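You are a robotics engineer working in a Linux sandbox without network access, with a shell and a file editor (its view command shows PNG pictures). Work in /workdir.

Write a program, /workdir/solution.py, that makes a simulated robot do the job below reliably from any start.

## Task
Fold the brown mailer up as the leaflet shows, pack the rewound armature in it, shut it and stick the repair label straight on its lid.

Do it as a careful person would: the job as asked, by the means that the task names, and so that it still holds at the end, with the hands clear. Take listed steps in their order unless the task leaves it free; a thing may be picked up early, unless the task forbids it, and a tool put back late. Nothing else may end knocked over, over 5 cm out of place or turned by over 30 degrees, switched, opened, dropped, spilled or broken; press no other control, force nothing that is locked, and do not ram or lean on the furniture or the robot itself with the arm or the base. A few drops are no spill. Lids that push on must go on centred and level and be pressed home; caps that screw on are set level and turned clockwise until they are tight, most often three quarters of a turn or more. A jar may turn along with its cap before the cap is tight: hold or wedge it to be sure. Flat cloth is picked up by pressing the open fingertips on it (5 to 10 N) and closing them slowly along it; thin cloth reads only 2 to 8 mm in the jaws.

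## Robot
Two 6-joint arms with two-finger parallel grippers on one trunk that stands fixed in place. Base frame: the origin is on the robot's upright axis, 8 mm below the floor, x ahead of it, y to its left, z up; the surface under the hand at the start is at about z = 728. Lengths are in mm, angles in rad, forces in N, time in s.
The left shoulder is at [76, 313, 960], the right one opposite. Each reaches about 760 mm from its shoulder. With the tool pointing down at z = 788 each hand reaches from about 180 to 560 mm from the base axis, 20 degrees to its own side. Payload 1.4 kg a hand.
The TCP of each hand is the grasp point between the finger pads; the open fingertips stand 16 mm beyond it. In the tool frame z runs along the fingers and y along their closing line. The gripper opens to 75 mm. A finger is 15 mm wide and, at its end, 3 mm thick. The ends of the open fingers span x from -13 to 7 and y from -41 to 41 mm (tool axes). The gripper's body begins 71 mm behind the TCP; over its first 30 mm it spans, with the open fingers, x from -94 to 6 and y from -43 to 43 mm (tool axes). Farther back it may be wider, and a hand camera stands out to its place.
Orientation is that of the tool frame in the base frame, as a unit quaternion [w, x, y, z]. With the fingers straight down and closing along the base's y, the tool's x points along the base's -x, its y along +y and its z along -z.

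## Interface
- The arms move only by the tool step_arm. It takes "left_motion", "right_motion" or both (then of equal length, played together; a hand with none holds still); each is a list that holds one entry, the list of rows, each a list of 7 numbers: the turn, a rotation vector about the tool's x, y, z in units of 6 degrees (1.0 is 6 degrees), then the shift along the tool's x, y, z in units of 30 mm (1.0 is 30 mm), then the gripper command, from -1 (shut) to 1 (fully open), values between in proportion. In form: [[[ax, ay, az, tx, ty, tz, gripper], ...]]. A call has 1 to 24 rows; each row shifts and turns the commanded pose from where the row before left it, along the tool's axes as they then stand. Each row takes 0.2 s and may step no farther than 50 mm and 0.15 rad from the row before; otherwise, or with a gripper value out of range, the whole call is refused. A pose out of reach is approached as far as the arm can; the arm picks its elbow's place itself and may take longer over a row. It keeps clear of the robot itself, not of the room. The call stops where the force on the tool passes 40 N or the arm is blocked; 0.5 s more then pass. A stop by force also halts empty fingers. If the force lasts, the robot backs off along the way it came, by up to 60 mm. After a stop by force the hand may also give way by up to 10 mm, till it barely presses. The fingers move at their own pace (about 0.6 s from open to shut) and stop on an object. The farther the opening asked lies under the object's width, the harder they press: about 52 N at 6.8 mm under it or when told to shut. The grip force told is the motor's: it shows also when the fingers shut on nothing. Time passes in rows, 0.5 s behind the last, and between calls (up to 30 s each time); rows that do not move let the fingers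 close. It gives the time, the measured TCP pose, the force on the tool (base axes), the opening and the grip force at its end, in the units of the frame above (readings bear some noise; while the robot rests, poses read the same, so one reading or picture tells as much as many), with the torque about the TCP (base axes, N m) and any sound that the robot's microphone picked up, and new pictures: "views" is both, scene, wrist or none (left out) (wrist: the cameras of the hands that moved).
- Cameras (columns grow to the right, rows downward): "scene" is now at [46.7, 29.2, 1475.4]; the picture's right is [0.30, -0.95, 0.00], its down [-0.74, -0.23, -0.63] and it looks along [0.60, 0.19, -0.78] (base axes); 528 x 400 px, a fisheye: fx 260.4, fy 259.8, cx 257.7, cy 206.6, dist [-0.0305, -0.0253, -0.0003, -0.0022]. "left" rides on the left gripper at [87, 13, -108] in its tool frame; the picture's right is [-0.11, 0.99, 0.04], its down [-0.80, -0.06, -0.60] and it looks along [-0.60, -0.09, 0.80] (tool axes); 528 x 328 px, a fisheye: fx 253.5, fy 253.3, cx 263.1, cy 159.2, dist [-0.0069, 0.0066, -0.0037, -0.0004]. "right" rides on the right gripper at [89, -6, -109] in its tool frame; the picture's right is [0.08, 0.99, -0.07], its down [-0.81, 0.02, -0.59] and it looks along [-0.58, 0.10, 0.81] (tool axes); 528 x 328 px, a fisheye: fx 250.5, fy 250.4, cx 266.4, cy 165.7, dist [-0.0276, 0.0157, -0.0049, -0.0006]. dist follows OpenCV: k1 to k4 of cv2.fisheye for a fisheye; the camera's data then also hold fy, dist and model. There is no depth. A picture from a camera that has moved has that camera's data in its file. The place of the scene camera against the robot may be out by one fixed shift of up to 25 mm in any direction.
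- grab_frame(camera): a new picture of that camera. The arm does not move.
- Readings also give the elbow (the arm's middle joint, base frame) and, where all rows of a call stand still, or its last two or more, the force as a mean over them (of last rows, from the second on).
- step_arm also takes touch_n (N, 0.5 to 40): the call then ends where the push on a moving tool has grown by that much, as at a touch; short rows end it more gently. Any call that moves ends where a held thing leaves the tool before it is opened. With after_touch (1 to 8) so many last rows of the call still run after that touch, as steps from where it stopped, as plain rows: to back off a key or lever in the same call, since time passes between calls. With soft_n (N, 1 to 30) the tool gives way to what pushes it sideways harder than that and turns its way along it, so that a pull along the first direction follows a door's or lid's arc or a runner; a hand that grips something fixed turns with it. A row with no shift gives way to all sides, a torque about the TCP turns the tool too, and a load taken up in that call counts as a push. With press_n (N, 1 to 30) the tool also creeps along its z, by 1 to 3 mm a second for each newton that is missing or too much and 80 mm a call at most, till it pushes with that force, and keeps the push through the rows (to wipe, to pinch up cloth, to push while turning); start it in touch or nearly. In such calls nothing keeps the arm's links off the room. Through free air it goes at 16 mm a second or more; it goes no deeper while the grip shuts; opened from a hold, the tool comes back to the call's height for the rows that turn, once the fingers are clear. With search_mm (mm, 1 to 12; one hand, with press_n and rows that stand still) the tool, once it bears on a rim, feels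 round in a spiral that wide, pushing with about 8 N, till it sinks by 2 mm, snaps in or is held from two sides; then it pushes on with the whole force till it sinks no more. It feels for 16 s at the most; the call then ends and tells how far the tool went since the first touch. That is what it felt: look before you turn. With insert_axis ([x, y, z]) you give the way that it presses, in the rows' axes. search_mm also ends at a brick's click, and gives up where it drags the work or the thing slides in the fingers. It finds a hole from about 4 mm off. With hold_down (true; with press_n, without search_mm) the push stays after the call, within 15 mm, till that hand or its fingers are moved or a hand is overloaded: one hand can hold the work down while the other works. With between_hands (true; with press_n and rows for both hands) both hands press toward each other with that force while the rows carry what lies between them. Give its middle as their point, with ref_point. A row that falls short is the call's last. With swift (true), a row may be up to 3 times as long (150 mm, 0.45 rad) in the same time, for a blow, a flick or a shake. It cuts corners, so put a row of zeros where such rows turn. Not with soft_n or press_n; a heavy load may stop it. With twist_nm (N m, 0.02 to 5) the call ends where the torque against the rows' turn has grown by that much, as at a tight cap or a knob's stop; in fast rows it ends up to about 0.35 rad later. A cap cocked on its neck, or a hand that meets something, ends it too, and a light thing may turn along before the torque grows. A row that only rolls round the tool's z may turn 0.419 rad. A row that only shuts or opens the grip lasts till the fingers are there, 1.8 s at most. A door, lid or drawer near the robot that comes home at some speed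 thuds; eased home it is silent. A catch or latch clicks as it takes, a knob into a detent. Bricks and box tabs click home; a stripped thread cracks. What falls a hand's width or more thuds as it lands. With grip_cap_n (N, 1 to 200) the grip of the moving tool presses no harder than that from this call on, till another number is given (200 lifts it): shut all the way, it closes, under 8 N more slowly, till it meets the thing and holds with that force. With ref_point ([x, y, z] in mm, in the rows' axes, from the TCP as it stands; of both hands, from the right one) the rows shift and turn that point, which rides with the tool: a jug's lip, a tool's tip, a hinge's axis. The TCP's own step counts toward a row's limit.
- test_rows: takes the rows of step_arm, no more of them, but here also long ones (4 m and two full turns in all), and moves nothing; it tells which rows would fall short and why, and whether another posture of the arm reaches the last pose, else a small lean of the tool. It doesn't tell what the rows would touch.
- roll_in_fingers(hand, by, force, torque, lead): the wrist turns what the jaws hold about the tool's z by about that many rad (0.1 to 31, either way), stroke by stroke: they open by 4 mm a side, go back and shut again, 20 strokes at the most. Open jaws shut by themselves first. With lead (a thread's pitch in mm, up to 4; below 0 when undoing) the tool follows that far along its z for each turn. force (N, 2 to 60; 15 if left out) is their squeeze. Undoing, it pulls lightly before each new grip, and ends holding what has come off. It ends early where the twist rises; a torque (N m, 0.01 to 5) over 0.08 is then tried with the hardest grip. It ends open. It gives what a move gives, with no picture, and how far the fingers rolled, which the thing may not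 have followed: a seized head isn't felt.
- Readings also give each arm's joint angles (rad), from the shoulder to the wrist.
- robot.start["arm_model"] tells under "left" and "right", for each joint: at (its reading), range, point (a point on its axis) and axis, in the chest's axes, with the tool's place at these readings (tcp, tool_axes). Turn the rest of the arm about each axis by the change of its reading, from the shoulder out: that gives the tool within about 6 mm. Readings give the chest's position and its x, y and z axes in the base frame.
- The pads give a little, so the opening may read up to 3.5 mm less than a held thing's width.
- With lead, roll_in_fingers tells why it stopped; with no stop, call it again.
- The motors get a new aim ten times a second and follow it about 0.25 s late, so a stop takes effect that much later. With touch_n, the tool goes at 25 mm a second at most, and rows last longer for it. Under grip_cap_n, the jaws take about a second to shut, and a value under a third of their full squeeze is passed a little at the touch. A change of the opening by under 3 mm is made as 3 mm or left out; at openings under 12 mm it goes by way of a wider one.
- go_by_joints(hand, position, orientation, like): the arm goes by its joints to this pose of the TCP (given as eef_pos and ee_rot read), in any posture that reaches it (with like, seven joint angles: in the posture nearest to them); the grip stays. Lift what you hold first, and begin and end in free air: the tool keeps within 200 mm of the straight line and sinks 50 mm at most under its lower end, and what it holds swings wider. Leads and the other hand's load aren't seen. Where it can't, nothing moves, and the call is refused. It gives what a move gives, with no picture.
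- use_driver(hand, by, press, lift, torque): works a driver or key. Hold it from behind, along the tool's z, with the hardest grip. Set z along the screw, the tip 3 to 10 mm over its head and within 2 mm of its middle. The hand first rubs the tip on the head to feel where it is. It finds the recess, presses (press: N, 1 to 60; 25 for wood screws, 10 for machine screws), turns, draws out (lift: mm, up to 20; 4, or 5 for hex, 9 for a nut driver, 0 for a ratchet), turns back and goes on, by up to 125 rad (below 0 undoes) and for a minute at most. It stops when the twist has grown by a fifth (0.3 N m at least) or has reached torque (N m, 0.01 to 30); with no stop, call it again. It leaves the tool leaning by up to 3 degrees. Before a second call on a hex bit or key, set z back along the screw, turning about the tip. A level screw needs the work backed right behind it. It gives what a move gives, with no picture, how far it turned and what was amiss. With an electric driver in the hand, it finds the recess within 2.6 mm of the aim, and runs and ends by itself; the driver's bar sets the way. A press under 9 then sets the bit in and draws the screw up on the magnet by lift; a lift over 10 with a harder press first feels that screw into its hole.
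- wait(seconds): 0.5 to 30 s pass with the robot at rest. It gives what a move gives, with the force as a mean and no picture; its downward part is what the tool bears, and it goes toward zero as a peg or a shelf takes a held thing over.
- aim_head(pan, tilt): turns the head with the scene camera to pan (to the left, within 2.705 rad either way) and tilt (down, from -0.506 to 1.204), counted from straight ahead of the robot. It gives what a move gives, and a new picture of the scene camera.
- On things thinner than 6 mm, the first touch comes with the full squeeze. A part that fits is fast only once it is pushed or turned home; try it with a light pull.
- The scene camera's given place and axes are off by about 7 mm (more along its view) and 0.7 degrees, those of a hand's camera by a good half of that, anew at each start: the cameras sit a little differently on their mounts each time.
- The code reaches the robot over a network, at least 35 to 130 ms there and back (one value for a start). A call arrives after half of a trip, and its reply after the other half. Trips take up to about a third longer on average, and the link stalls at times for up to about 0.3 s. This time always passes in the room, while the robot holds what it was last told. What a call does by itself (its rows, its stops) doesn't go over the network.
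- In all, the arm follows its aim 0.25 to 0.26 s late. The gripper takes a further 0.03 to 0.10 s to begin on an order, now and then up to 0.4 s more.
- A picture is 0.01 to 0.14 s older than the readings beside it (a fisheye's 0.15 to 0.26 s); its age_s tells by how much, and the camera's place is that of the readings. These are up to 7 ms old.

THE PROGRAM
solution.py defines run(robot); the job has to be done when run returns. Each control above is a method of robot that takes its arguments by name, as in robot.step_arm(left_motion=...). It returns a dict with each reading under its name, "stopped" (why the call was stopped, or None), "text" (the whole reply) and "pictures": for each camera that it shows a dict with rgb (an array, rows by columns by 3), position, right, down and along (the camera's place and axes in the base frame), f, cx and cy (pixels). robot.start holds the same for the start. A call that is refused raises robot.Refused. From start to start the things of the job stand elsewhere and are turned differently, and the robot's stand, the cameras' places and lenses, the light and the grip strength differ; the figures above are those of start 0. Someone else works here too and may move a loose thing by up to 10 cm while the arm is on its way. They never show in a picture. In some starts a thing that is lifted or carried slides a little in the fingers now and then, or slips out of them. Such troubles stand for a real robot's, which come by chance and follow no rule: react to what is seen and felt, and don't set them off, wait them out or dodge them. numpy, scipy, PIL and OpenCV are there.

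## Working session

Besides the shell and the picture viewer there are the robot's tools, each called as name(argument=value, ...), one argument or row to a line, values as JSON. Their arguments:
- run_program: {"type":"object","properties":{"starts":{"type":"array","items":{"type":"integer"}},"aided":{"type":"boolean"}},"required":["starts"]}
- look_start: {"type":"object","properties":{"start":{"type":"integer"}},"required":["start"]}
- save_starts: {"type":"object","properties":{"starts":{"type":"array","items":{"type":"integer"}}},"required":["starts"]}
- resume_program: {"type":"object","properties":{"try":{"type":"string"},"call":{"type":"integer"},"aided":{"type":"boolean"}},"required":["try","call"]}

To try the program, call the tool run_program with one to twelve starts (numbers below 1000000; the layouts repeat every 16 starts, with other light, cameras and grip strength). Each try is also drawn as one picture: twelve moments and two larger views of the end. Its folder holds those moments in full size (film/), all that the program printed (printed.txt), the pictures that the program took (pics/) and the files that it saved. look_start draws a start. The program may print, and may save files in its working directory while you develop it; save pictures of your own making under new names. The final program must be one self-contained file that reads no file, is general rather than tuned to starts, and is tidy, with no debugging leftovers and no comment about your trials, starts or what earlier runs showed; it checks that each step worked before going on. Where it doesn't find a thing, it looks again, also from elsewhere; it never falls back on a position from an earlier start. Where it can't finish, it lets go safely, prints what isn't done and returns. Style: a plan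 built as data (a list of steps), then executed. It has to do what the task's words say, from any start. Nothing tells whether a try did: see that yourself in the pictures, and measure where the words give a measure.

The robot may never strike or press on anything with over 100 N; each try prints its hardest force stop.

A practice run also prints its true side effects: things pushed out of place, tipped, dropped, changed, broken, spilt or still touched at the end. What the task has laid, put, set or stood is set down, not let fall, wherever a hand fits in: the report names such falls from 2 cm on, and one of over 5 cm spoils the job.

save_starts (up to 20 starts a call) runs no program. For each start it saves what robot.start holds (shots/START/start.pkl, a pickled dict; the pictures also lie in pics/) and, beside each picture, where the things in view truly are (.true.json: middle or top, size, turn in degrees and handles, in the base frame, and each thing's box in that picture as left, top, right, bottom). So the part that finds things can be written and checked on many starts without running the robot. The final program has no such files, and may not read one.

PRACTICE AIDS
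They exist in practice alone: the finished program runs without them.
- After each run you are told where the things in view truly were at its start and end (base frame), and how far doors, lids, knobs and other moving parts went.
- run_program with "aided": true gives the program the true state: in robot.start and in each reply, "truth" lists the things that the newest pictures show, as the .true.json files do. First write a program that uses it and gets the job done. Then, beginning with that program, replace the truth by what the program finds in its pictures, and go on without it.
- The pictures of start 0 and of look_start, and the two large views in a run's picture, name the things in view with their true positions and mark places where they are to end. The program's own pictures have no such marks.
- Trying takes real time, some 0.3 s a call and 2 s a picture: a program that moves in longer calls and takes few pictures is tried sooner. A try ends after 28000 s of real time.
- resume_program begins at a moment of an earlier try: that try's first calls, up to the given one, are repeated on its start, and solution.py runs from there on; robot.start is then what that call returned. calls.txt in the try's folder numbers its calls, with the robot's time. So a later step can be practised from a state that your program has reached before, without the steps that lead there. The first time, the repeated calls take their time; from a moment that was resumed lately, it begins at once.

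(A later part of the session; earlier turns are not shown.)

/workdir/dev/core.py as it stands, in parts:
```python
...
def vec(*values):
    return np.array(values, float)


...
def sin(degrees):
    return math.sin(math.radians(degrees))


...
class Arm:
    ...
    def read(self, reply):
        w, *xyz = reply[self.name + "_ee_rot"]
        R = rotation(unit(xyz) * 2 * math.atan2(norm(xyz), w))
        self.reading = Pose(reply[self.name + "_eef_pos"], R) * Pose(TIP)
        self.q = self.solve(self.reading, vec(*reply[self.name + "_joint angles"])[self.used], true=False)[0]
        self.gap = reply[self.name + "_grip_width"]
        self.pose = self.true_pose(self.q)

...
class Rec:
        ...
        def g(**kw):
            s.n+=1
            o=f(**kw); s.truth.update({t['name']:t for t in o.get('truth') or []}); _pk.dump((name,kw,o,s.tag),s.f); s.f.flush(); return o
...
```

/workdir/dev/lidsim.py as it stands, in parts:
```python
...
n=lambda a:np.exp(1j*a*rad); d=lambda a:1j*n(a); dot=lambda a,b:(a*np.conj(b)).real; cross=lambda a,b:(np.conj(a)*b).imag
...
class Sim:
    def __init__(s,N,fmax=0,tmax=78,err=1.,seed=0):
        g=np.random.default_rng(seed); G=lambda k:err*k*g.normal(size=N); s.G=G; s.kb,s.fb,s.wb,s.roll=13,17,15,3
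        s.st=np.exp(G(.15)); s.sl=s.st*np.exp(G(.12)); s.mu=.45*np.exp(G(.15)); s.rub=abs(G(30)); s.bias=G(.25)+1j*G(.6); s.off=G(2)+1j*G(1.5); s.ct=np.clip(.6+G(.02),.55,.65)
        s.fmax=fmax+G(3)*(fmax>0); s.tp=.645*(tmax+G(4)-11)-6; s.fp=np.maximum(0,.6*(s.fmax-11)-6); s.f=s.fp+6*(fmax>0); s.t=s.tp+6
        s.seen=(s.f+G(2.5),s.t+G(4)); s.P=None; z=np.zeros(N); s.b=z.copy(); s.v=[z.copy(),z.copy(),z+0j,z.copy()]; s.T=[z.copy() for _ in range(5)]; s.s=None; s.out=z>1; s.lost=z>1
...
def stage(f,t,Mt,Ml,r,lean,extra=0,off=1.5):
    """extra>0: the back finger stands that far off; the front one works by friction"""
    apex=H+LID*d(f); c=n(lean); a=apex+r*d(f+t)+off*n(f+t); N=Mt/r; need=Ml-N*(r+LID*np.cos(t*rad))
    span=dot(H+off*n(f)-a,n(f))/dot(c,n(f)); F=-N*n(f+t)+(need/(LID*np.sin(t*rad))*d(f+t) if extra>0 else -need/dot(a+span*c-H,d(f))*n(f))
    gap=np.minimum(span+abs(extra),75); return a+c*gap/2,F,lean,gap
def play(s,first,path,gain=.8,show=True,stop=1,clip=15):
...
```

```bash
cd /workdir && python3 - <<'E'
s=open('dev/lidsim.py').read()
s=s.replace("s.kb,s.fb,s.wb,s.roll=13,17,15,3","s.kb,s.fb,s.wb,s.roll=14.3,21.5,15,4").replace("s.st=np.exp(G(.15))","s.st=.9*np.exp(G(.15))").replace("s.mu=.45*","s.mu=.5*").replace("s.off=G(2)+1j*G(1.5)","s.off=G(2)+1j*G(2)").replace("s.bias=G(.25)","s.bias=G(.35)")
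open('dev/lidsim.py','w').write(s)
E
cat > tmp/q.py <<'E'
import sys; sys.path.insert(0,'dev')
from lidsim import *
MT=lambda t,tm=0:.9*(2.8*(t-max(37,.6*(max(t,tm)-11)-6))+17)
ML=lambda f,fm:.9*(2.95*(f-max(0,.6*(max(f,fm)-11)-6))+14.3*f*np.clip((36.5-max(f,fm))/15,0,1)**1.5+18)-8*sin(f)+20*(f>35)
def run(name,fm,pts,r,l0,r0=40,**k):
    print(name); play(Sim(200,fm),lambda f,t,o:stage(f,t,0,0,r0,l0,26,o),[stage(f,t,MT(t),ML(f,fm),r,l,e) for f,t,l,e in pts],**k)
run('A',0,[(5,65,-20,15),(8,84,-20,6),(10,100,-22,0),(11,112,-22,0),(12,120,-22,0),(20,120,-14,0),(30,120,-4,0),(43,120,9,0),(56,120,22,0),(68,120,34,0)],34,-20)
run('B',40,[(24,65,-10,15),(26,84,-10,6),(28,100,-8,0),(29,112,-6,0),(30,120,-5,0),(43,120,8,0),(56,120,21,0),(68,120,33,0)],35,-10)
run('B42',40,[(24,65,-10,15),(26,84,-10,6),(28,100,-8,0),(29,112,-6,0),(30,120,-5,0),(43,120,8,0),(56,120,21,0),(68,120,33,0)],40,-10,42)
run('C',40,[(28,58,-5,20),(38,66,0,15),(40,84,3,6),(42,100,6,0),(43,112,8,0),(45,120,10,0),(56,120,21,0),(68,120,33,0)],38,-10,42)
run('C1',40,[(28,58,-5,20),(38,66,0,15),(40,84,3,8),(42,100,6,8),(43,112,8,8),(45,122,10,8),(56,122,21,8),(68,122,33,8)],38,-10,42)
run('C2',55,[(34,58,-5,20),(40,70,0,15),(41,86,3,8),(42,100,6,6),(43,112,8,3),(45,122,10,0),(56,122,21,0),(68,122,33,0)],38,-10,42)
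E
time python3 tmp/q.py
```

```text
A
4-9/50-68r22-36 8-16/64-84r21-34 11-22/73-96r20-33 13-35/76-104r18-33 14-35/76-110r18-32 18-56/64-119r13-36 4-57/64-138r13-61 9-64/68-135r13-64 19-79/70-135r13-63 34-88/70-136r13-63 slide -14-4 ok 0.22
B
25-35/39-63r11-29 30-43/39-75r5-28 34-51/39-86r-3-27 38-58/30-96r-12-26 39-61/19-105r-26-26 55-73/14-108r-27-26 66-84/13-108r-25-26 78-93/13-108r-25-26 slide -1-5 ok 0.04
B42
25-35/39-64r16-35 30-44/40-77r9-33 33-53/39-89r1-32 37-60/35-99r-6-32 39-64/21-108r-26-31 54-77/16-110r-25-31 66-88/18-110r-21-31 77-94/13-111r-20-31 slide -0-6 ok 0.08
C
26-35/40-63r21-38 37-48/41-68r21-38 41-56/44-80r13-37 45-65/43-91r5-36 48-72/39-101r-4-34 50-77/25-109r-17-34 62-86/19-115r-21-34 70-93/14-123r-20-36 slide -0-5 ok 0.14
C1
26-35/40-63r21-38 37-48/41-68r21-38 41-56/44-80r13-37 45-65/43-93r3-36 46-72/26-108r-16-35 48-74/17-121r-26-35 50-81/14-136r-26-46 33-92/10-139r-27-67 slide -0-4 ok 0.32
C2
35-41/40-57r21-34 42-51/41-64r20-33 46-58/41-76r10-32 48-65/40-87r2-31 49-73/25-105r-16-31 54-79/23-107r-18-30 65-88/22-110r-18-30 76-94/18-115r-17-31 slide -0-6 ok 0.04
real	0m4.478s
user	0m4.642s
sys	0m0.036s
```

```bash
cd /workdir && cat > dev/lidopt.py <<'E'
import sys; sys.path.insert(0,'/workdir/dev')
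from lidsim import *
MT=lambda t:.9*(2.8*(t-np.maximum(37,.6*(t-11)-6))+17)
ML=lambda f,fm:.9*(2.95*(f-np.maximum(0,.6*(np.maximum(f,fm)-11)-6))+14.3*f*np.clip((36.5-np.maximum(f,fm))/15,0,1)**1.5+18)-8*np.sin(f*rad)+20*(f>35)
names='r0 r fa fb t dg kt kl kc kt2 l0 l1 fe r2'.split()
def trial(p,fm,N,err,seed,show=False,single=0):
    r0,r,fa,fb,t,dg,kt,kl,kc,kt2,l0,l1,fe,r2=p; path=[]
    for w,tt,e in ((0,65,15),(.3,84,8),(.6,100,single),(.8,(100+t)/2+1,single),(1,t,single)):
        f=fa+w*(fb-fa); P,F,l,g=stage(f,tt,kt*MT(tt),kl*ML(f,fm),r,l0,e); path.append((P-n(l)*dg/2,F,l,g-dg))
    W=(.12,.25,.4,.6,.8,1) if fm==0 else (.25,.5,.75,1)
    for w in W:
        f=fb+w*(fe-fb); P,F,l,g=stage(f,t,kt2*MT(t),kc*ML(f,fm),r+w*(r2-r),l0+w*(np.minimum(l1,36)-l0),single); path.append((P-n(l)*dg/2,F,l,g-dg))
    s=Sim(N,fm,err=err,seed=seed); play(s,lambda f,t,o:stage(f,t,0,0,r0,l0,26,o),path,show=show); return s
if __name__=='__main__':
    fm=int(sys.argv[1]); single=int(sys.argv[2]); m=vec(44,42,*((5,9) if fm==0 else (fm*.55,fm*.65)),124,2,1.1,.8,1,1,-12,33,68,42); sd=vec(2,4,5,6,5,4,.2,.3,.3,.2,8,5,3,4); g=np.random.default_rng(0); N=3000; err=1
    for it in range(22):
        Pm=m+sd*g.normal(size=(N,len(m))); Pm[:,0]=np.minimum(Pm[:,0],46); s=trial(Pm.T,fm,N,err,it,single=single); ok=s.inside&(s.tp<71)
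        m=m+1.8*(Pm[ok].mean(0)-m); sd=Pm[ok].std(0)*.93
    print(fm,single,dict(zip(names,m.round(2).tolist()))); trial(m,fm,400,1,99,True,single)
E
export OMP_NUM_THREADS=1 OPENBLAS_NUM_THREADS=1; time (for a in "0 0" "40 0"; do python3 dev/lidopt.py $a & done; wait; for a in "40 6" "55 0"; do python3 dev/lidopt.py $a & done; wait)
```

```text
40 0 {'r0': 43.44, 'r': 48.03, 'fa': 34.23, 'fb': 23.61, 't': 127.18, 'dg': 1.76, 'kt': 1.01, 'kl': 0.85, 'kc': 1.22, 'kt2': 0.9, 'l0': -11.3, 'l1': 32.89, 'fe': 68.4, 'r2': 41.28}
34-42/48-65r30-43 35-48/48-77r22-42 31-52/44-93r9-41 31-61/37-108r-6-40 29-64/20-118r-28-39 39-74/17-122r-24-40 49-84/22-124r-14-40 58-92/22-127r-14-40 65-95/13-130r-14-40 slide -0-1 ok 0.84
0 0 {'r0': 43.14, 'r': 43.97, 'fa': 8.62, 'fb': 0.88, 't': 120.87, 'dg': 3.63, 'kt': 1.11, 'kl': 0.71, 'kc': 0.98, 'kt2': 0.92, 'l0': 10.98, 'l1': 36.63, 'fe': 67.77, 'r2': 38.2}
7-12/54-66r32-43 7-12/72-82r31-42 7-12/87-99r30-40 5-12/101-113r29-39 4-10/112-125r31-41 11-15/112-125r37-42 18-31/105-124r35-41 20-53/94-128r29-42 26-56/103-133r29-46 48-66/105-129r29-42 63-79/100-127r27-41 slide -0-1 ok 0.95
40 6 {'r0': 43.5, 'r': 48.17, 'fa': 31.78, 'fb': 30.63, 't': 118.83, 'dg': 2.39, 'kt': 1.01, 'kl': 0.93, 'kc': 1.08, 'kt2': 0.81, 'l0': -8.68, 'l1': 32.82, 'fe': 67.46, 'r2': 43.53}
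32-40/47-63r30-43 35-48/47-77r21-42 35-56/46-90r12-41 35-63/39-105r-1-40 35-67/22-117r-21-39 43-75/21-119r-20-45 42-81/22-124r-17-51 35-90/22-125r-17-64 33-94/15-127r-16-66 slide -1-2 ok 0.73
55 0 {'r0': 43.61, 'r': 46.69, 'fa': 42.04, 'fb': 31.5, 't': 128.42, 'dg': 1.49, 'kt': 1.05, 'kl': 0.8, 'kc': 1.2, 'kt2': 0.92, 'l0': -9.71, 'l1': 32.52, 'fe': 68.31, 'r2': 41.41}
41-50/48-68r30-43 41-55/48-79r20-42 39-60/44-96r8-40 38-68/34-110r-8-39 36-72/20-123r-24-38 46-81/17-126r-22-38 55-87/19-128r-18-39 60-92/18-130r-18-41 61-95/6-134r-24-48 slide -0-2 ok 0.82
real	2m26.065s
user	4m38.714s
sys	0m0.238s
```

```bash
cd /workdir && sed -e "s/np.maximum(37,/np.maximum(58,/; s/((0,65,15),(.3,84,8)/((0,75,15),(.3,88,8)/; s/Sim(N,fm,err/Sim(N,fm,110,err/; s/N=3000; err=1/N=2500; err=1.3/" dev/lidopt.py > dev/lidopt2.py; export OMP_NUM_THREADS=1 OPENBLAS_NUM_THREADS=1; (for a in "50 0" "88 0"; do python3 dev/lidopt2.py $a & done; wait)
```

```text
50 0 {'r0': 42.91, 'r': 43.12, 'fa': 31.36, 'fb': 29.01, 't': 126.35, 'dg': 1.93, 'kt': 1.16, 'kl': 0.72, 'kc': 1.16, 'kt2': 0.93, 'l0': -11.5, 'l1': 33.61, 'fe': 68.76, 'r2': 42.43}
26-35/69-82r34-48 26-36/79-93r33-47 24-36/92-108r31-45 24-39/103-118r30-44 26-40/111-126r30-43 38-53/111-127r29-43 48-64/112-128r29-43 57-74/114-129r30-43 62-83/114-130r31-43 slide -1-1 ok 0.96
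88 0 {'r0': 43.59, 'r': 37.76, 'fa': 52.49, 'fb': 46.42, 't': 124.46, 'dg': 0.9, 'kt': 1.27, 'kl': 0.73, 'kc': 1.17, 'kt2': 0.91, 'l0': -0.01, 'l1': 33.67, 'fe': 68.5, 'r2': 43.09}
45-54/72-86r32-53 43-53/83-99r31-50 41-52/96-115r30-47 41-53/103-122r30-45 41-55/112-128r29-44 48-61/112-129r30-44 55-67/112-128r30-44 61-74/111-127r30-44 67-80/111-127r31-45 slide -1-1 ok 0.98
```

```bash
cd /workdir && cat > dev/lidopt.py <<'E'
import sys; sys.path.insert(0,'/workdir/dev')
from lidsim import *
M=lambda a,rest:2.6*(a-np.maximum(rest,.6*(a-11)))+32
names='r0 r fa fb t dg kt kl kc kt2 l0 l1 fe r2 ki'.split()
def trial(p,N,err,seed,show=False,case=None):
    r0,r,fa,fb,t,dg,kt,kl,kc,kt2,l0,l1,fe,r2,ki=p; path=[]
    case=np.arange(N)%4 if case is None else np.full(N,case)
    s=Sim(N,vec(0,0,42,88)[case],vec(78,78,130,105)[case],err=err,seed=seed); f0,t0=s.seen; f0=f0*(case>1)
    ML=lambda f:M(f,f0)+ki*(case<2)*np.interp(f,(0,21.5,36),(0,277,0))
    for w,tt,e in ((0,np.maximum(65,t0+5),15),(.3,np.maximum(84,t0+10),8),(.6,100,0),(.8,(100+t)/2+1,0),(1,t,0)):
        f=f0+fa+w*(fb-fa); P,F,l,g=stage(f,tt,kt*M(tt,t0),kl*ML(f),r,l0,-e); path.append((P-n(l)*dg/2,F,l,g-dg))
    for w in (.12,.25,.4,.6,.8,1):
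        f=f0+fb+w*(fe-f0-fb); P,F,l,g=stage(f,t,kt2*M(t,t0),kc*ML(f),r+w*(r2-r),l0+w*(np.minimum(l1,34)-l0),0); path.append((P-n(l)*dg/2,F,l,g-dg))
    play(s,lambda f,t,o:stage(f0,t,0,0,r0,l0,26,o),path,show=show); return s
if __name__=='__main__':
    m=vec(42,43,8,2,123,2.5,1.15,.72,1.1,.92,5,34,68,40,.9); sd=vec(2,3,3,3,4,3,.15,.2,.2,.15,6,2,2,3,.2); g=np.random.default_rng(int(sys.argv[1])); N=4000
    for it in range(24):
        Pm=m+sd*g.normal(size=(N,len(m))); s=trial(Pm.T,N,1.25,it); ok=s.inside&(s.tp<78)
        m=m+2.2*(Pm[ok].mean(0)-Pm.mean(0)); sd=Pm[ok].std(0)*.95
    print(dict(zip(names,m.round(2).tolist())))
    for c in (0,2,3): trial(m,400,1,99,True,c)
E
export OMP_NUM_THREADS=1 OPENBLAS_NUM_THREADS=1; (for a in 1 2; do python3 dev/lidopt.py $a > tmp/o$a.txt & done; wait); cat tmp/o1.txt; head -1 tmp/o2.txt; grep -o "ok.*" tmp/o2.txt
```

```text
{'r0': 42.04, 'r': 41.36, 'fa': 8.04, 'fb': -0.48, 't': 123.37, 'dg': 3.94, 'kt': 1.19, 'kl': 0.72, 'kc': 1.04, 'kt2': 0.87, 'l0': 11.1, 'l1': 34.5, 'fe': 68.32, 'r2': 37.88, 'ki': 0.78}
7-11/55-64r30-41 6-11/72-82r29-40 5-11/88-100r28-38 4-10/103-114r27-36 3-9/115-129r30-38 10-14/114-128r34-39 17-23/112-127r34-39 20-51/102-130r27-41 24-55/107-138r28-47 49-68/106-132r27-42 66-83/99-128r25-38 slide -0-1 ok 0.96
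21-29/76-93r34-50 21-29/79-95r33-46 20-29/90-104r33-38 19-30/103-117r31-38 18-29/114-126r31-37 22-34/113-126r31-37 30-39/114-126r32-37 37-46/114-127r33-38 47-57/113-128r31-39 58-67/111-128r30-38 68-79/106-127r26-38 slide 0-1 ok 0.98
47-57/62-79r33-49 47-57/71-93r30-46 47-56/87-108r29-42 47-57/97-117r25-41 47-58/102-125r24-39 48-62/101-126r24-39 52-64/102-127r24-39 55-67/104-128r24-39 59-70/105-129r24-40 61-75/106-130r25-40 64-78/106-131r25-41 slide -1-1 ok 0.92
{'r0': 42.2, 'r': 41.54, 'fa': 7.71, 'fb': -0.54, 't': 123.44, 'dg': 3.84, 'kt': 1.18, 'kl': 0.73, 'kc': 1.05, 'kt2': 0.86, 'l0': 11.37, 'l1': 34.49, 'fe': 67.97, 'r2': 38.23, 'ki': 0.75}
ok 0.95
ok 0.98
ok 0.91
```

```bash
cd /workdir && ls && wc -l src/*.py && cat mk.sh last.sh && cat src/a_base.py src/b_arm.py
```

```text
__pycache__
build.sh
cal
dev
exp
last.sh
mk.sh
pics
runs
shots
solution.py
src
start0
tmp
  111 src/a_base.py
  239 src/b_arm.py
   77 src/c_mailer.py
  163 src/d_vision.py
  107 src/e_track.py
   89 src/f_things.py
  139 src/g_job.py
  133 src/h_place.py
  198 src/i_walls.py
  156 src/j_sides.py
  107 src/k_pack.py
  120 src/l_lid.py
   44 src/z_plan.py
 1683 total
#!/bin/bash
# mk.sh [LAST [RUN STEP [extra.py]]] : development build of the whole plan
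cd /workdir; R=None; [ -n "$2" ] && R="('$2',$3)"
cat src/*.py dev/rec.py dev/devtools.py dev/harness.py > dev/core.py
(cat dev/core.py; echo "LAST=${1:-99}; RESUME=$R"; [ -n "$4" ] && cat $4) > solution.py; python3 -m py_compile solution.py
#!/bin/bash
# last.sh [n]: out.txt of the latest run (all its starts)
N=${1:-$(ls /workdir/runs | tail -1 | cut -c1-3)}
for d in /workdir/runs/${N}_*; do echo "== $(basename $d)"; cat $d/out.txt; done
"""Fold a roll-end mailer, pack an armature in it, shut it and label its lid.

Lengths are in mm, forces in N; angles are in degrees unless they are joint angles or rotation vectors.
The mailer's own frame has its origin on the bench under the middle of its floor, x along its length,
y toward the lid and z up.
"""
import math
import re
from collections import namedtuple
from functools import cached_property

import cv2
import numpy as np
from scipy import ndimage
from scipy.optimize import least_squares

X, Y, Z = np.eye(3)
ZERO = np.zeros(3)


class Trouble(Exception):
    """A step did not work."""


# ---------------------------------------------------------------- geometry

def vec(*values):
    return np.array(values, float)


def norm(v):
    return float(np.linalg.norm(v))


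def unit(v):
    return np.asarray(v, float) / norm(v)


def sin(degrees):
    return math.sin(math.radians(degrees))


def cos(degrees):
    return math.cos(math.radians(degrees))


def bearing(v):
    return math.degrees(math.atan2(v[1], v[0]))


def wrap(degrees, period=360.0):
    return (degrees + period / 2) % period - period / 2


def rotation(rotvec):
    return cv2.Rodrigues(np.asarray(rotvec, float))[0]


def rotvec(matrix):
    """Rotation vector of a matrix, exact also for very small turns."""
    half = vec(matrix[2, 1] - matrix[1, 2], matrix[0, 2] - matrix[2, 0], matrix[1, 0] - matrix[0, 1]) / 2
    sine, cosine = norm(half), (np.trace(matrix) - 1) / 2
    if cosine < -0.9:
        return cv2.Rodrigues(np.ascontiguousarray(matrix))[0].ravel()
    return half * math.atan2(sine, cosine) / sine if sine > 1e-12 else half


def turn(axis, degrees):
    return rotation(unit(axis) * math.radians(degrees))


class Pose:
    """A frame: its origin p and its axes, the columns of R."""

    def __init__(self, p=ZERO, R=np.eye(3)):
        self.p, self.R = np.array(p, float), np.array(R, float)

    def __call__(self, points):
        return np.asarray(points, float) @ self.R.T + self.p

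    def __mul__(self, other):
        return Pose(self(other.p), self.R @ other.R)

    def inverse(self):
        return Pose(-self.R.T @ self.p, self.R.T)

    def nudged(self, twist):
        """Turned about its origin by twist[:3] and shifted by twist[3:]."""
        return Pose(self.p + twist[3:], rotation(twist[:3]) @ self.R)

    def twist_to(self, other):
        return np.r_[rotvec(other.R @ self.R.T), other.p - self.p]

    def toward(self, other, share):
        return self.nudged(share * self.twist_to(other))

    @property
    def yaw(self):
        return bearing(self.R[:, 0])


def flat_pose(x, y, z, yaw):
    return Pose((x, y, z), turn(Z, yaw))


def hinge(point, axis, degrees):
    """The motion of turning about a line."""
    R = turn(axis, degrees)
    return Pose(np.asarray(point, float) - R @ point, R)


# ---------------------------------------------------------------- the arms

TIP = vec(0, 0, 16)                                  # the fingertips, from the TCP
FINGER = np.array([(x, y, z) for z, xs, ys in ((3, (-14, 8), (-2, 6)), (-87, (-94, 8), (-2, 34))) for x in xs for y in ys])
SPRINGS = vec(80, 80, 80, 10, 10, 10) * 1000         # N mm per rad
STICTION = np.radians([0.15, 0.33, 0.25, 0.23, 0.32, 0.2])
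ELBOW_BENT = vec(-9, -9, 0.6, -9, -9, -9)            # a straighter arm is too inexact
LINK_MASSES = vec(1.47, 0.98, 0.47, 0.4, 0.6)
# How far each term of an arm's error is expected to be from nothing.
ERROR_TERMS = {
    "zero": vec(0.01, 0.015, 0.015, 0.06, 0.05, 0.05),
    "sag": vec(0.001, 0.002, 0.002, 0.006, 0.006, 0.006),
    "play": vec(0.001, 0.001, 0.001, 0.003, 0.003, 0.004),
    "shift": vec(15, 15, 15),
    "stand": vec(0.008, 0.008, 0.004, 3, 3, 3),
    "camera": vec(0.006, 0.006, 0.006, 3, 3, 3),
}

# The robot refuses to bring these balls (x, y, z from the fingertips, radius) onto the edge of its own chest plate.
HAND_BALLS = np.array([(2, 0, -13, 55), (100, 0, -141, 54), (-31, 0, -94, 97), (-50, 0, -250, 90)])
PLATE_X, PLATE_Z = 125.0, (801.0, 848.0)

# Where the fingertips are to be, the force that they are to exert there, their opening, and a torque (N mm).
Aim = namedtuple("Aim", "pose force gap torque", defaults=(ZERO, None, ZERO))


def between(a, b, share):
    return Aim(a.pose.toward(b.pose, share), *(u + share * (v - u) for u, v in zip(a[1:], b[1:])))


def rows_between(a, b, speed):
    twist, force = a.pose.twist_to(b.pose), b.force - a.force
    way = max(norm(twist[3:] + 1.5 * force), 240 * norm(twist[:3]), abs(b.gap - a.gap))
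    return max(1, math.ceil(way / (0.2 * speed)), math.ceil(norm(force) / 3))


def subdivided(goals, speed):
    """The aims, row by row, that take the arms through the goals."""
    last, steps = {arm: arm.aim for arm in goals[0]}, []
    for goal in goals:
        goal = {arm: aim._replace(gap=last[arm].gap) if aim.gap is None else aim for arm, aim in goal.items()}
        count = max(rows_between(last[arm], aim, speed) for arm, aim in goal.items())
        steps += [{arm: between(last[arm], aim, (k + 1) / count) for arm, aim in goal.items()} for k in range(count)]
        last = goal
    return steps


def clear_of_plate(pose):
    x, _, z = pose(HAND_BALLS[:, :3]).T
    return (np.hypot(np.maximum(x - PLATE_X, 0), z - np.clip(z, *PLATE_Z)) > HAND_BALLS[:, 3]).all()


class Arm:
    """Kinematics of one arm, with the errors between its readings and where it truly is."""

    def __init__(self, name, start):
        model = start["arm_model"][name]
        used = [i for i, (low, high) in enumerate(model["range"]) if high > low]
        chest = vec(*start["chest position"])
        self.name, self.used = name, used
        self.side = 1 if name == "left" else -1
        self.rest = vec(*model["at"])[used]
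        self.low, self.high = np.array(model["range"])[used].T
        self.points = np.array(model["point"])[used] + chest
        self.axes = np.array([unit(model["axis"][i]) for i in used])
        u, _, v = np.linalg.svd(np.array(model["tool_axes"]).T)
        self.tool = Pose(model["tcp"] + chest, u @ v) * Pose(TIP)
        self.errors = {key: 0 * spread for key, spread in ERROR_TERMS.items()}
        self.q = self.rest.copy()
        self.read(start)
        self.command = self.reading
        self.aim = Aim(self.pose, ZERO, 75.0)
        self.aim_q = self.q.copy()
        self.lead = np.zeros(6)
        self.trim = np.zeros(6)

    def chain(self, q):
        """Joint points, joint axes and the fingertips' pose by the maker's model."""
        R, t, points, axes = np.eye(3), ZERO, [], []
        for point, axis, angle in zip(self.points, self.axes, q - self.rest):
            points.append(R @ point + t)
            axes.append(R @ axis)
            R = R @ rotation(axis * angle)
            t = points[-1] - R @ point
        return np.array(points), np.array(axes), Pose(t, R) * self.tool

    def jacobian(self, q):
        points, axes, tip = self.chain(q)
        return np.c_[axes, np.cross(axes, tip.p - points)].T

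    def posture(self, q):
        """What the errors depend on: gravity's torque on each joint and the joints' rates per shift of the tool."""
        points, axes, tip = self.chain(q)
        middles = np.vstack([(points[1:4] + points[2:5]) / 2, points[5], tip((-40, 0, -96))])
        moments = np.array([LINK_MASSES[max(j - 1, 0):] @ (middles[max(j - 1, 0):] - points[j]) for j in range(6)])
        torque = 0.00981 * (axes[:, 1] * moments[:, 0] - axes[:, 0] * moments[:, 1])
        return torque, np.linalg.pinv(np.c_[axes, np.cross(axes, tip.p - points)].T)[:, 3:]

    def true_pose(self, q, errors=None, posture=None):
        """Where the fingertips truly are at the joint readings q."""
        e = errors or self.errors
        torque, rates = posture or self.posture(q)
        tip = self.chain(q + e["zero"] + e["sag"] * torque + e["play"] * np.tanh(torque / 0.05))[2]
        # The shift fades where the arm is nearly stretched.
        shift = e["shift"] * min(1.0, 0.1 / (np.abs(rates @ e["shift"]).max() + 1e-9))
        lean = rotation(e["stand"][:3])
        return Pose(self.points[0] + lean @ (tip.p - self.points[0]) + e["stand"][3:] + shift, lean @ tip.R)

    def solve(self, pose, q, true=True):
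        """Joint readings near q that give the pose, and whether they do. Out of reach, the tool leans."""
        weights = vec(40, 40, 40, 1, 1, 1)
        low, high = (np.maximum(self.low + 0.04, ELBOW_BENT), self.high - 0.04) if true else (-9.0, 9.0)
        for _ in range(40):
            twist = (self.true_pose(q) if true else self.chain(q)[2]).twist_to(pose)
            if norm(twist * weights) < 0.005:
                break
            J = self.jacobian(q) * weights[:, None]
            for _ in range(3):
                step = np.linalg.solve(J.T @ J + 4 * np.eye(6), J.T @ (twist * weights))
                J[:, ((q <= low) & (step < 0)) | ((q >= high) & (step > 0))] = 0
            last, q = q, np.clip(q + step * min(1.0, 0.3 / np.abs(step).max()), low, high)
            if np.abs(q - last).max() < 1e-5:
                break
        return q, norm(twist[:3]) < 0.01 and norm(twist[3:]) < 1.0

    def read(self, reply):
        w, *xyz = reply[self.name + "_ee_rot"]
        R = rotation(unit(xyz) * 2 * math.atan2(norm(xyz), w))
        self.reading = Pose(reply[self.name + "_eef_pos"], R) * Pose(TIP)
        self.q = self.solve(self.reading, vec(*reply[self.name + "_joint angles"])[self.used], true=False)[0]
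        self.gap = reply[self.name + "_grip_width"]
        self.pose = self.true_pose(self.q)

    def set_errors(self, errors):
        self.errors = errors
        self.pose = self.true_pose(self.q)
        self.aim = self.aim._replace(pose=self.true_pose(self.aim_q))

    def push(self):
        """The force that the joints' springs put on the fingertips."""
        strain = self.solve(self.command, self.q, true=False)[0] - self.q
        levers = self.jacobian(self.q)[3:].T / SPRINGS[:, None]
        return np.linalg.lstsq(levers, strain, rcond=None)[0]

    def row_to(self, aim):
        """Make aim the arm's aim; gives the row that commands it."""
        for lean in range(0, 40, 2):
            q, reached = self.solve(Pose(aim.pose.p, turn(Y, lean) @ aim.pose.R), self.aim_q)
            strain = self.jacobian(q).T @ np.r_[aim.torque, aim.force] / SPRINGS
            if clear_of_plate(self.chain(q + strain)[2]):
                break
        if not reached or lean: unreached(self, aim, q, lean)  # DEV
        self.lead = np.clip(self.lead + 2 * (q - self.aim_q), -STICTION, STICTION)
        self.trim = self.trim * math.exp(-norm(q - self.aim_q) / 0.15)
        self.aim, self.aim_q = aim, q
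        strained = np.clip(q + self.lead + self.trim + strain, self.low + 0.01, self.high - 0.01)
        step = self.command.inverse() * self.chain(strained)[2]
        step = Pose(TIP) * step * Pose(-TIP)
        spin = rotvec(step.R)
        share = min(1.0, 0.149 / (norm(spin) + 1e-9), 49.5 / (norm(step.p) + 1e-9))
        self.command = self.command * Pose(-TIP) * Pose(share * step.p, rotation(share * spin)) * Pose(TIP)
        return [float(v) for v in (*(share * spin / math.radians(6)), *(share * step.p / 30), aim.gap / 37.5 - 1)]


class Rig:
    """Both arms, moved by aims."""

    def __init__(self, robot):
        self.robot = robot
        self.left, self.right = self.arms = [Arm(name, robot.start) for name in ("left", "right")]
        self.heard = ""

    def take(self, reply):
        for arm in self.arms:
            arm.read(reply)
        self.heard += reply["text"]
        return reply

    def move(self, aims, speed=150.0, pause=0, **options):
        """Take each arm through its list of aims; the lists are played together."""
        paths = {arm: [path] if isinstance(path, Aim) else list(path) for arm, path in aims.items()}
        steps = subdivided([{arm: path[min(k, len(path) - 1)] for arm, path in paths.items()}
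                            for k in range(max(map(len, paths.values())) + pause)], speed)
        stops = 0
        while steps:
            rows = {arm.name + "_motion": [[arm.row_to(step[arm]) for step in steps[:24]]] for arm in steps[0]}
            reply = self.take(self.robot.step_arm(**rows, **options))
            if not reply["stopped"] and "short by" not in reply["text"]:
                steps = steps[24:]
                continue
            stopped(reply)  # DEV
            stops += 1
            kept = {arm: arm.aim for arm in self.arms}
            for arm in self.arms:
                self.jump(arm, arm.pose)
            # A jolt passes, and a flap that springs from the closing jaws is reported like a lost load.
            passing = re.search(r"row (\d+).*(left the tool|passed its limit)", reply["stopped"] or "")
            if not passing or stops > 2:
                raise Trouble("an arm was stopped on its way")
            steps = subdivided([{**kept, **step} for step in steps[int(passing.group(1)):] or steps[-1:]], 0.7 * speed)

    def grip(self, arm, squeeze):
        """Shut the fingers with that force, and wait until they have come to rest."""
        for _ in range(4):
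            before = arm.gap
            self.move({arm: arm.aim._replace(gap=0)}, 400, grip_cap_n=squeeze)
            if arm.gap < CARD or before - arm.gap < 0.5:
                return

    def jump(self, arm, pose):
        """Go a short way by the joints; the command is then known exactly."""
        q, _ = arm.solve(pose, arm.q)
        command = arm.chain(q)[2]
        spin = rotvec(command.R)
        quaternion = [math.cos(norm(spin) / 2), *(unit(spin) * math.sin(norm(spin) / 2))]
        like = np.zeros(7)
        like[arm.used] = q
        self.take(self.robot.go_by_joints(hand=arm.name, position=command(-TIP).tolist(),
                                          orientation=[float(v) for v in quaternion], like=like.tolist()))
        arm.command, arm.aim_q, arm.aim = command, q, Aim(pose, ZERO, arm.aim.gap)
        arm.lead, arm.trim = np.zeros(6), np.zeros(6)

    def settle(self, *arms, within=0.8, tries=4):
        """In free air, trim the commands until the fingertips are at their aims."""
        for _ in range(tries):
            off = [arm for arm in arms if norm(arm.pose.p - arm.aim.pose.p) > within]
            if not off:
                return
            for arm in off:
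                arm.trim = np.clip(arm.trim + 0.7 * (arm.aim_q - arm.q), -0.03, 0.03)
            self.move({arm: arm.aim for arm in off})


def hand(heading, pitch=0.0, roll=0.0):
    """Axes of a hand that points down. Its camera looks toward heading; pitch swings the fingertips
    forward, roll swings them to the left."""
    return turn(Z, heading) @ turn(X, roll) @ turn(Y, -pitch) @ np.diag([-1.0, 1.0, -1.0])
```

```bash
cd /workdir && cat src/c_mailer.py src/g_job.py
```

```text
# ---------------------------------------------------------------- the mailer

CARD = 3.0                                           # thickness
FRONT_Y, BACK_Y, LID_Y, TUCK_Y, END_Y = -46.4, 46.4, 105.4, 195.2, 247.4
WING_X, EAR_X, OUTER_X, TOP_X, INNER_X, END_X = 87.0, 95.0, 98.2, 157.3, 164.0, 221.5
WALL = 58.5                                          # from a wall's crease to its upper edge

# A panel hangs on its parent by a crease through point along axis. Its outline runs clockwise in the flat blank.
Panel = namedtuple("Panel", "parent point axis outline")


def mirrored(outline):
    return [(-x, y) for x, y in reversed(outline)]


def make_panels():
    def whole(half):
        return half + mirrored(half)

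    panels = {
        "floor": Panel(None, (0, 0), X, whole([(OUTER_X, BACK_Y), (OUTER_X, FRONT_Y)])),
        "front": Panel("floor", (0, FRONT_Y), -X,
                       whole([(EAR_X, FRONT_Y), (EAR_X, -104.8), (11, -104.8), (8, -97.5), (2, -94.3)])),
        "back": Panel("floor", (0, BACK_Y), X, whole([(EAR_X, LID_Y), (EAR_X, BACK_Y)])),
        "lid": Panel("back", (0, LID_Y), X, whole([(WING_X, TUCK_Y), (WING_X, LID_Y)])),
        "tuck": Panel("lid", (0, TUCK_Y), X,
                      whole([(60, END_Y), (69, 245.5), (76, 241), (81, 234), (83, 226), (83, TUCK_Y)])),
    }
    right = {
        "outer": ("floor", OUTER_X, [(OUTER_X, 48), (TOP_X, 48), (TOP_X, -48), (OUTER_X, -48)]),
        "top": ("outer", TOP_X, [(TOP_X, 44), (INNER_X, 44), (INNER_X, -44), (TOP_X, -44)]),
        "inner": ("top", INNER_X, [(INNER_X, 43.8), (END_X, 41.5), (END_X, -41.5), (INNER_X, -43.8)]),
        "front ear": ("front", EAR_X, [(EAR_X, -49.5), (133, -49.5), (136.5, -53), (136.5, -87.5), (111, -102.3),
                                       (EAR_X, -103)]),
        "back ear": ("back", EAR_X, [(EAR_X, 103), (111, 102.3), (136.5, 87.5), (136.5, 53), (133, 49.5),
                                     (EAR_X, 49.5)]),
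        "wing": ("lid", WING_X, [(WING_X, 187.5), (137, 171), (137, 146), (129, 134.5), (119, 123.5), (108, 115),
                                 (97, 110), (WING_X, 108)]),
    }
    for side in (1, -1):
        for name, (parent, x, outline) in right.items():
            panels[name, side] = Panel((parent, side) if parent in right else parent, (side * x, 0), -side * Y,
                                       outline if side > 0 else mirrored(outline))
    return panels


PANELS = make_panels()


def panel_poses(folds):
    """For each panel the motion that takes it from the flat blank to its place; folds holds the creases' angles."""
    poses = {None: Pose()}
    for name, panel in PANELS.items():
        poses[name] = poses[panel.parent] * hinge((*panel.point, CARD / 2), panel.axis, folds.get(name, 0.0))
    del poses[None]
    return poses


def edge_marks(name, step=4.0):
    """Points along a panel's outline in the flat blank, their outward normals, and which lie on a free edge."""
    outline = np.array(PANELS[name].outline, float)
    points, normals = [], []
    for a, b in zip(outline, np.roll(outline, -1, axis=0)):
        count = int(norm(b - a) // step)
        points += [a + (b - a) * (k + 0.5) / count for k in range(count)]
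        normals += [unit((a[1] - b[1], b[0] - a[0]))] * count
    points, normals = np.array(points), np.array(normals)
    free = [all(cv2.pointPolygonTest(np.float32(panel.outline), tuple(map(float, beyond)), False) < 0
                for panel in PANELS.values()) for beyond in points + 4 * normals]
    return np.c_[points, np.full(len(points), CARD / 2)], np.c_[normals, np.zeros(len(points))], np.array(free)


MARKS = {name: edge_marks(name) for name in PANELS}
BLANK_POINTS = np.vstack([points[free] for points, _, free in MARKS.values()])
BLANK_NORMALS = np.vstack([normals[free] for _, normals, free in MARKS.values()])


# ---------------------------------------------------------------- what the robot knows, and how it looks

NEAREST = 190.0                                      # nearer than this, the robot's plate hides the bench
CLEAR = 120.0                                        # above the bench, over all that lies or stands on it

# Places from which to search: the left hand's (the right one's is mirrored), and the head's pan and tilt.
LOOKOUTS = [((260, 440, 1000), 0.0, 1.05), ((290, 290, 1000), 0.0, 1.05), ((380, 440, 960), 0.0, 0.9)]

# Heading, pitch and roll of the right hand (the left one's are mirrored), and its distance from the blank.
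FEW_SHOTS = [(0, 0, 10, 170), (45, 30, 0, 150), (95, 15, -10, 130), (0, 10, 40, 150)]
MANY_SHOTS = [(0, 0, 0, 130), (0, -10, 20, 100), (-35, 0, 35, 130), (0, 0, 55, 170), (0, 25, 45, 160), (0, 30, 0, 110),
              (45, 45, 0, 140), (45, 0, 0, 95), (95, 10, -30, 115), (95, 25, 0, 105), (95, 55, 0, 165),
              (130, 20, -35, 130)]


def require(condition, complaint):
    if not condition:
        raise Trouble(complaint)


def reaching(arm, point, axes):
    """The axes for a hand at point, leant outward if that is far off and inward if it is near the plate."""
    out = (point - 240 * axes[:, 2] - arm.points[0]) * (1, 1, 0)
    return turn(np.cross(out, Z), max(0, norm(out) - 440) / 4.2) @ turn(Y, np.clip((260 - point[0]) / 3, 0, 25)) @ axes


class Job(Rig):
    """The robot and its knowledge of the things."""

    def __init__(self, robot):
        super().__init__(robot)
        self.level = robot.start["chest position"][2] - 240.0      # a guess until the hands' cameras have seen it
        self.head = Pose()                                         # from the scene camera's told pose to its true one
        self.box = self.armature = self.label = self.bench = None
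        self.folds = {}
        self.within_reach = (cells_near(self.left.points[0], 690) | cells_near(self.right.points[0], 690)) \
            & (GRID[..., 0] > NEAREST)

    def view(self, arm=None):
        """A new picture by that arm's camera, or else by the scene camera."""
        name = arm.name if arm else "scene"
        view = View(self.robot.grab_frame(camera=name)["pictures"][name])
        if arm:
            view.pose = mounted(arm.pose, arm.reading.inverse() * view.told, arm.errors["camera"])
            view.fingers = [arm.pose((FINGER + Y * arm.gap / 2) * (1, side, 1)) for side in (1, -1)]
        else:
            view.pose = self.head * view.told
        return view

    def travel(self, aims, speed=220.0):
        """Take arms to their aims by a way that is clear of the things on the bench."""
        def raised(aim):
            return Aim(Pose(np.maximum(aim.pose.p, (-np.inf, -np.inf, self.level + CLEAR)), aim.pose.R), ZERO, aim.gap)

        self.move({arm: [raised(arm.aim), raised(aim), aim] for arm, aim in aims.items()}, speed)

    def touch_down(self, aims, force=2.5):
        """Lower arms onto the bench at their aims; gives for each how far above its aim it came to rest."""
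        self.move({arm: aim._replace(force=-force * Z) for arm, aim in aims.items()}, 30)
        return {arm: float(np.clip(arm.pose.p[2] - aim.pose.p[2], -8, 8)) for arm, aim in aims.items()}

    def park(self, *arms):
        self.travel({arm: Aim(Pose((330, arm.side * 330, self.level + 175), hand(-arm.side * 15)), gap=75)
                     for arm in arms})

    def let_go(self):
        """Ease off, open the fingers and draw both hands back."""
        for arm in 2 * self.arms:
            try:
                if arm.pose.p[2] < self.level + 170 or abs(arm.pose.p[1]) < 300:
                    eased = Aim(arm.pose, ZERO, min(75.0, arm.gap + 20) if arm.gap > 1 else 0.0)
                    self.move({arm: [eased._replace(gap=None), eased, Aim(arm.pose * Pose(-80 * Z))]}, 80, grip_cap_n=200)
                    self.park(arm)
            except (Trouble, self.robot.Refused):
                continue

    def survey(self):
        """Find the flat blank, the armature, the label and the free room on the bench."""
        for (x, y, z), pan, tilt in LOOKOUTS:
            self.travel({arm: Aim(Pose((x, arm.side * y, z), hand(-arm.side * 30)), gap=75) for arm in self.arms})
            self.take(self.robot.aim_head(pan=pan, tilt=tilt))
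            view = self.view()
            found = [spot(view, look, self.level, self.within_reach) for look in (BLANK_LOOK, ARMATURE_LOOK, LABEL_LOOK)]
            note("survey", [round(float(score), 2) for _, score in found])  # DEV
            if all(score > least for (_, score), least in zip(found, (0.25, 0.55, 0.55))):
                self.box, self.armature, self.label = (pose for pose, _ in found)
                self.box = fit_mailer([view], self.box, {}, {})[0]
                self.bench = Bench(view, self.box, self.armature, self.label)
                return
        raise Trouble("the blank, the armature or the label was not found")

    def find_blank(self):
        view = self.view()
        box, score = spot(view, BLANK_LOOK, self.level, cells_near(self.box.p, 250))
        require(score > 0.2, "the blank was lost from sight")
        self.box = fit_mailer([view], box, {}, {})[0]
        return view

    def look(self, arms, ranges):
        """Learn the mailer's pose, and the angles of the creases in ranges, from the scene and these hands."""
        views = [self.view(arm) for arm in (None, *arms)]
        roughly = fit_mailer(views, self.box, self.folds, {}, reach=120)[0]
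        start = roughly if moved_by(roughly, self.box) > 14 else self.box
        self.box, self.folds = fit_mailer(views, start, self.folds, ranges)
        report(self, " look")  # DEV

    def calibrate(self, looks):
        """Look at the flat blank from several sides, to learn where it and the hands truly are."""
        self.find_blank()
        shots, before = [], self.box
        target = before((0, 20, 0))
        target[0] = np.clip(400, target[0] - 50, target[0] + 90)
        for arm in self.arms:
            for heading, pitch, roll, distance in looks:
                pose = Pose(target, hand(-arm.side * heading, pitch, -arm.side * roll)) * Pose(-distance * Z)
                self.move({arm: Aim(pose, gap=75)}, 200, pause=2)
                view = self.view(arm)
                box, score = spot(view, BLANK_LOOK, self.level, cells_near(before.p, 80), before.yaw + vec(-5, 0, 5))
                shot = Shot(arm, arm.q, arm.reading.inverse() * view.told, sight_blank(view, box))
                if shot.sighting.found > 0.15:
                    shots.append(shot)
            self.park(arm)
            require(sum(shot.arm is arm for shot in shots) > 0.6 * len(looks), "the blank was not seen well")
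        view = self.find_blank()
        require(moved_by(before, self.box) < 6, "the blank was moved")
        box, errors, misfit = fit_errors(self.arms, shots, self.box)
        note("calib", len(shots), misfit)  # DEV
        require(misfit < 4, "the views of the blank do not agree")
        self.head = box * sight_blank(view, self.box, (0.01, 0.01, 0.01, 12, 12, 12)).pose * view.told.inverse()
        self.box, self.level = box, box.p[2]
        for arm in self.arms:
            arm.set_errors(errors[arm])


def moved_by(a, b):
    """How far the ends of the mailer are apart in two poses."""
    return norm(a.p - b.p) + 2 * abs(wrap(a.yaw - b.yaw))
```

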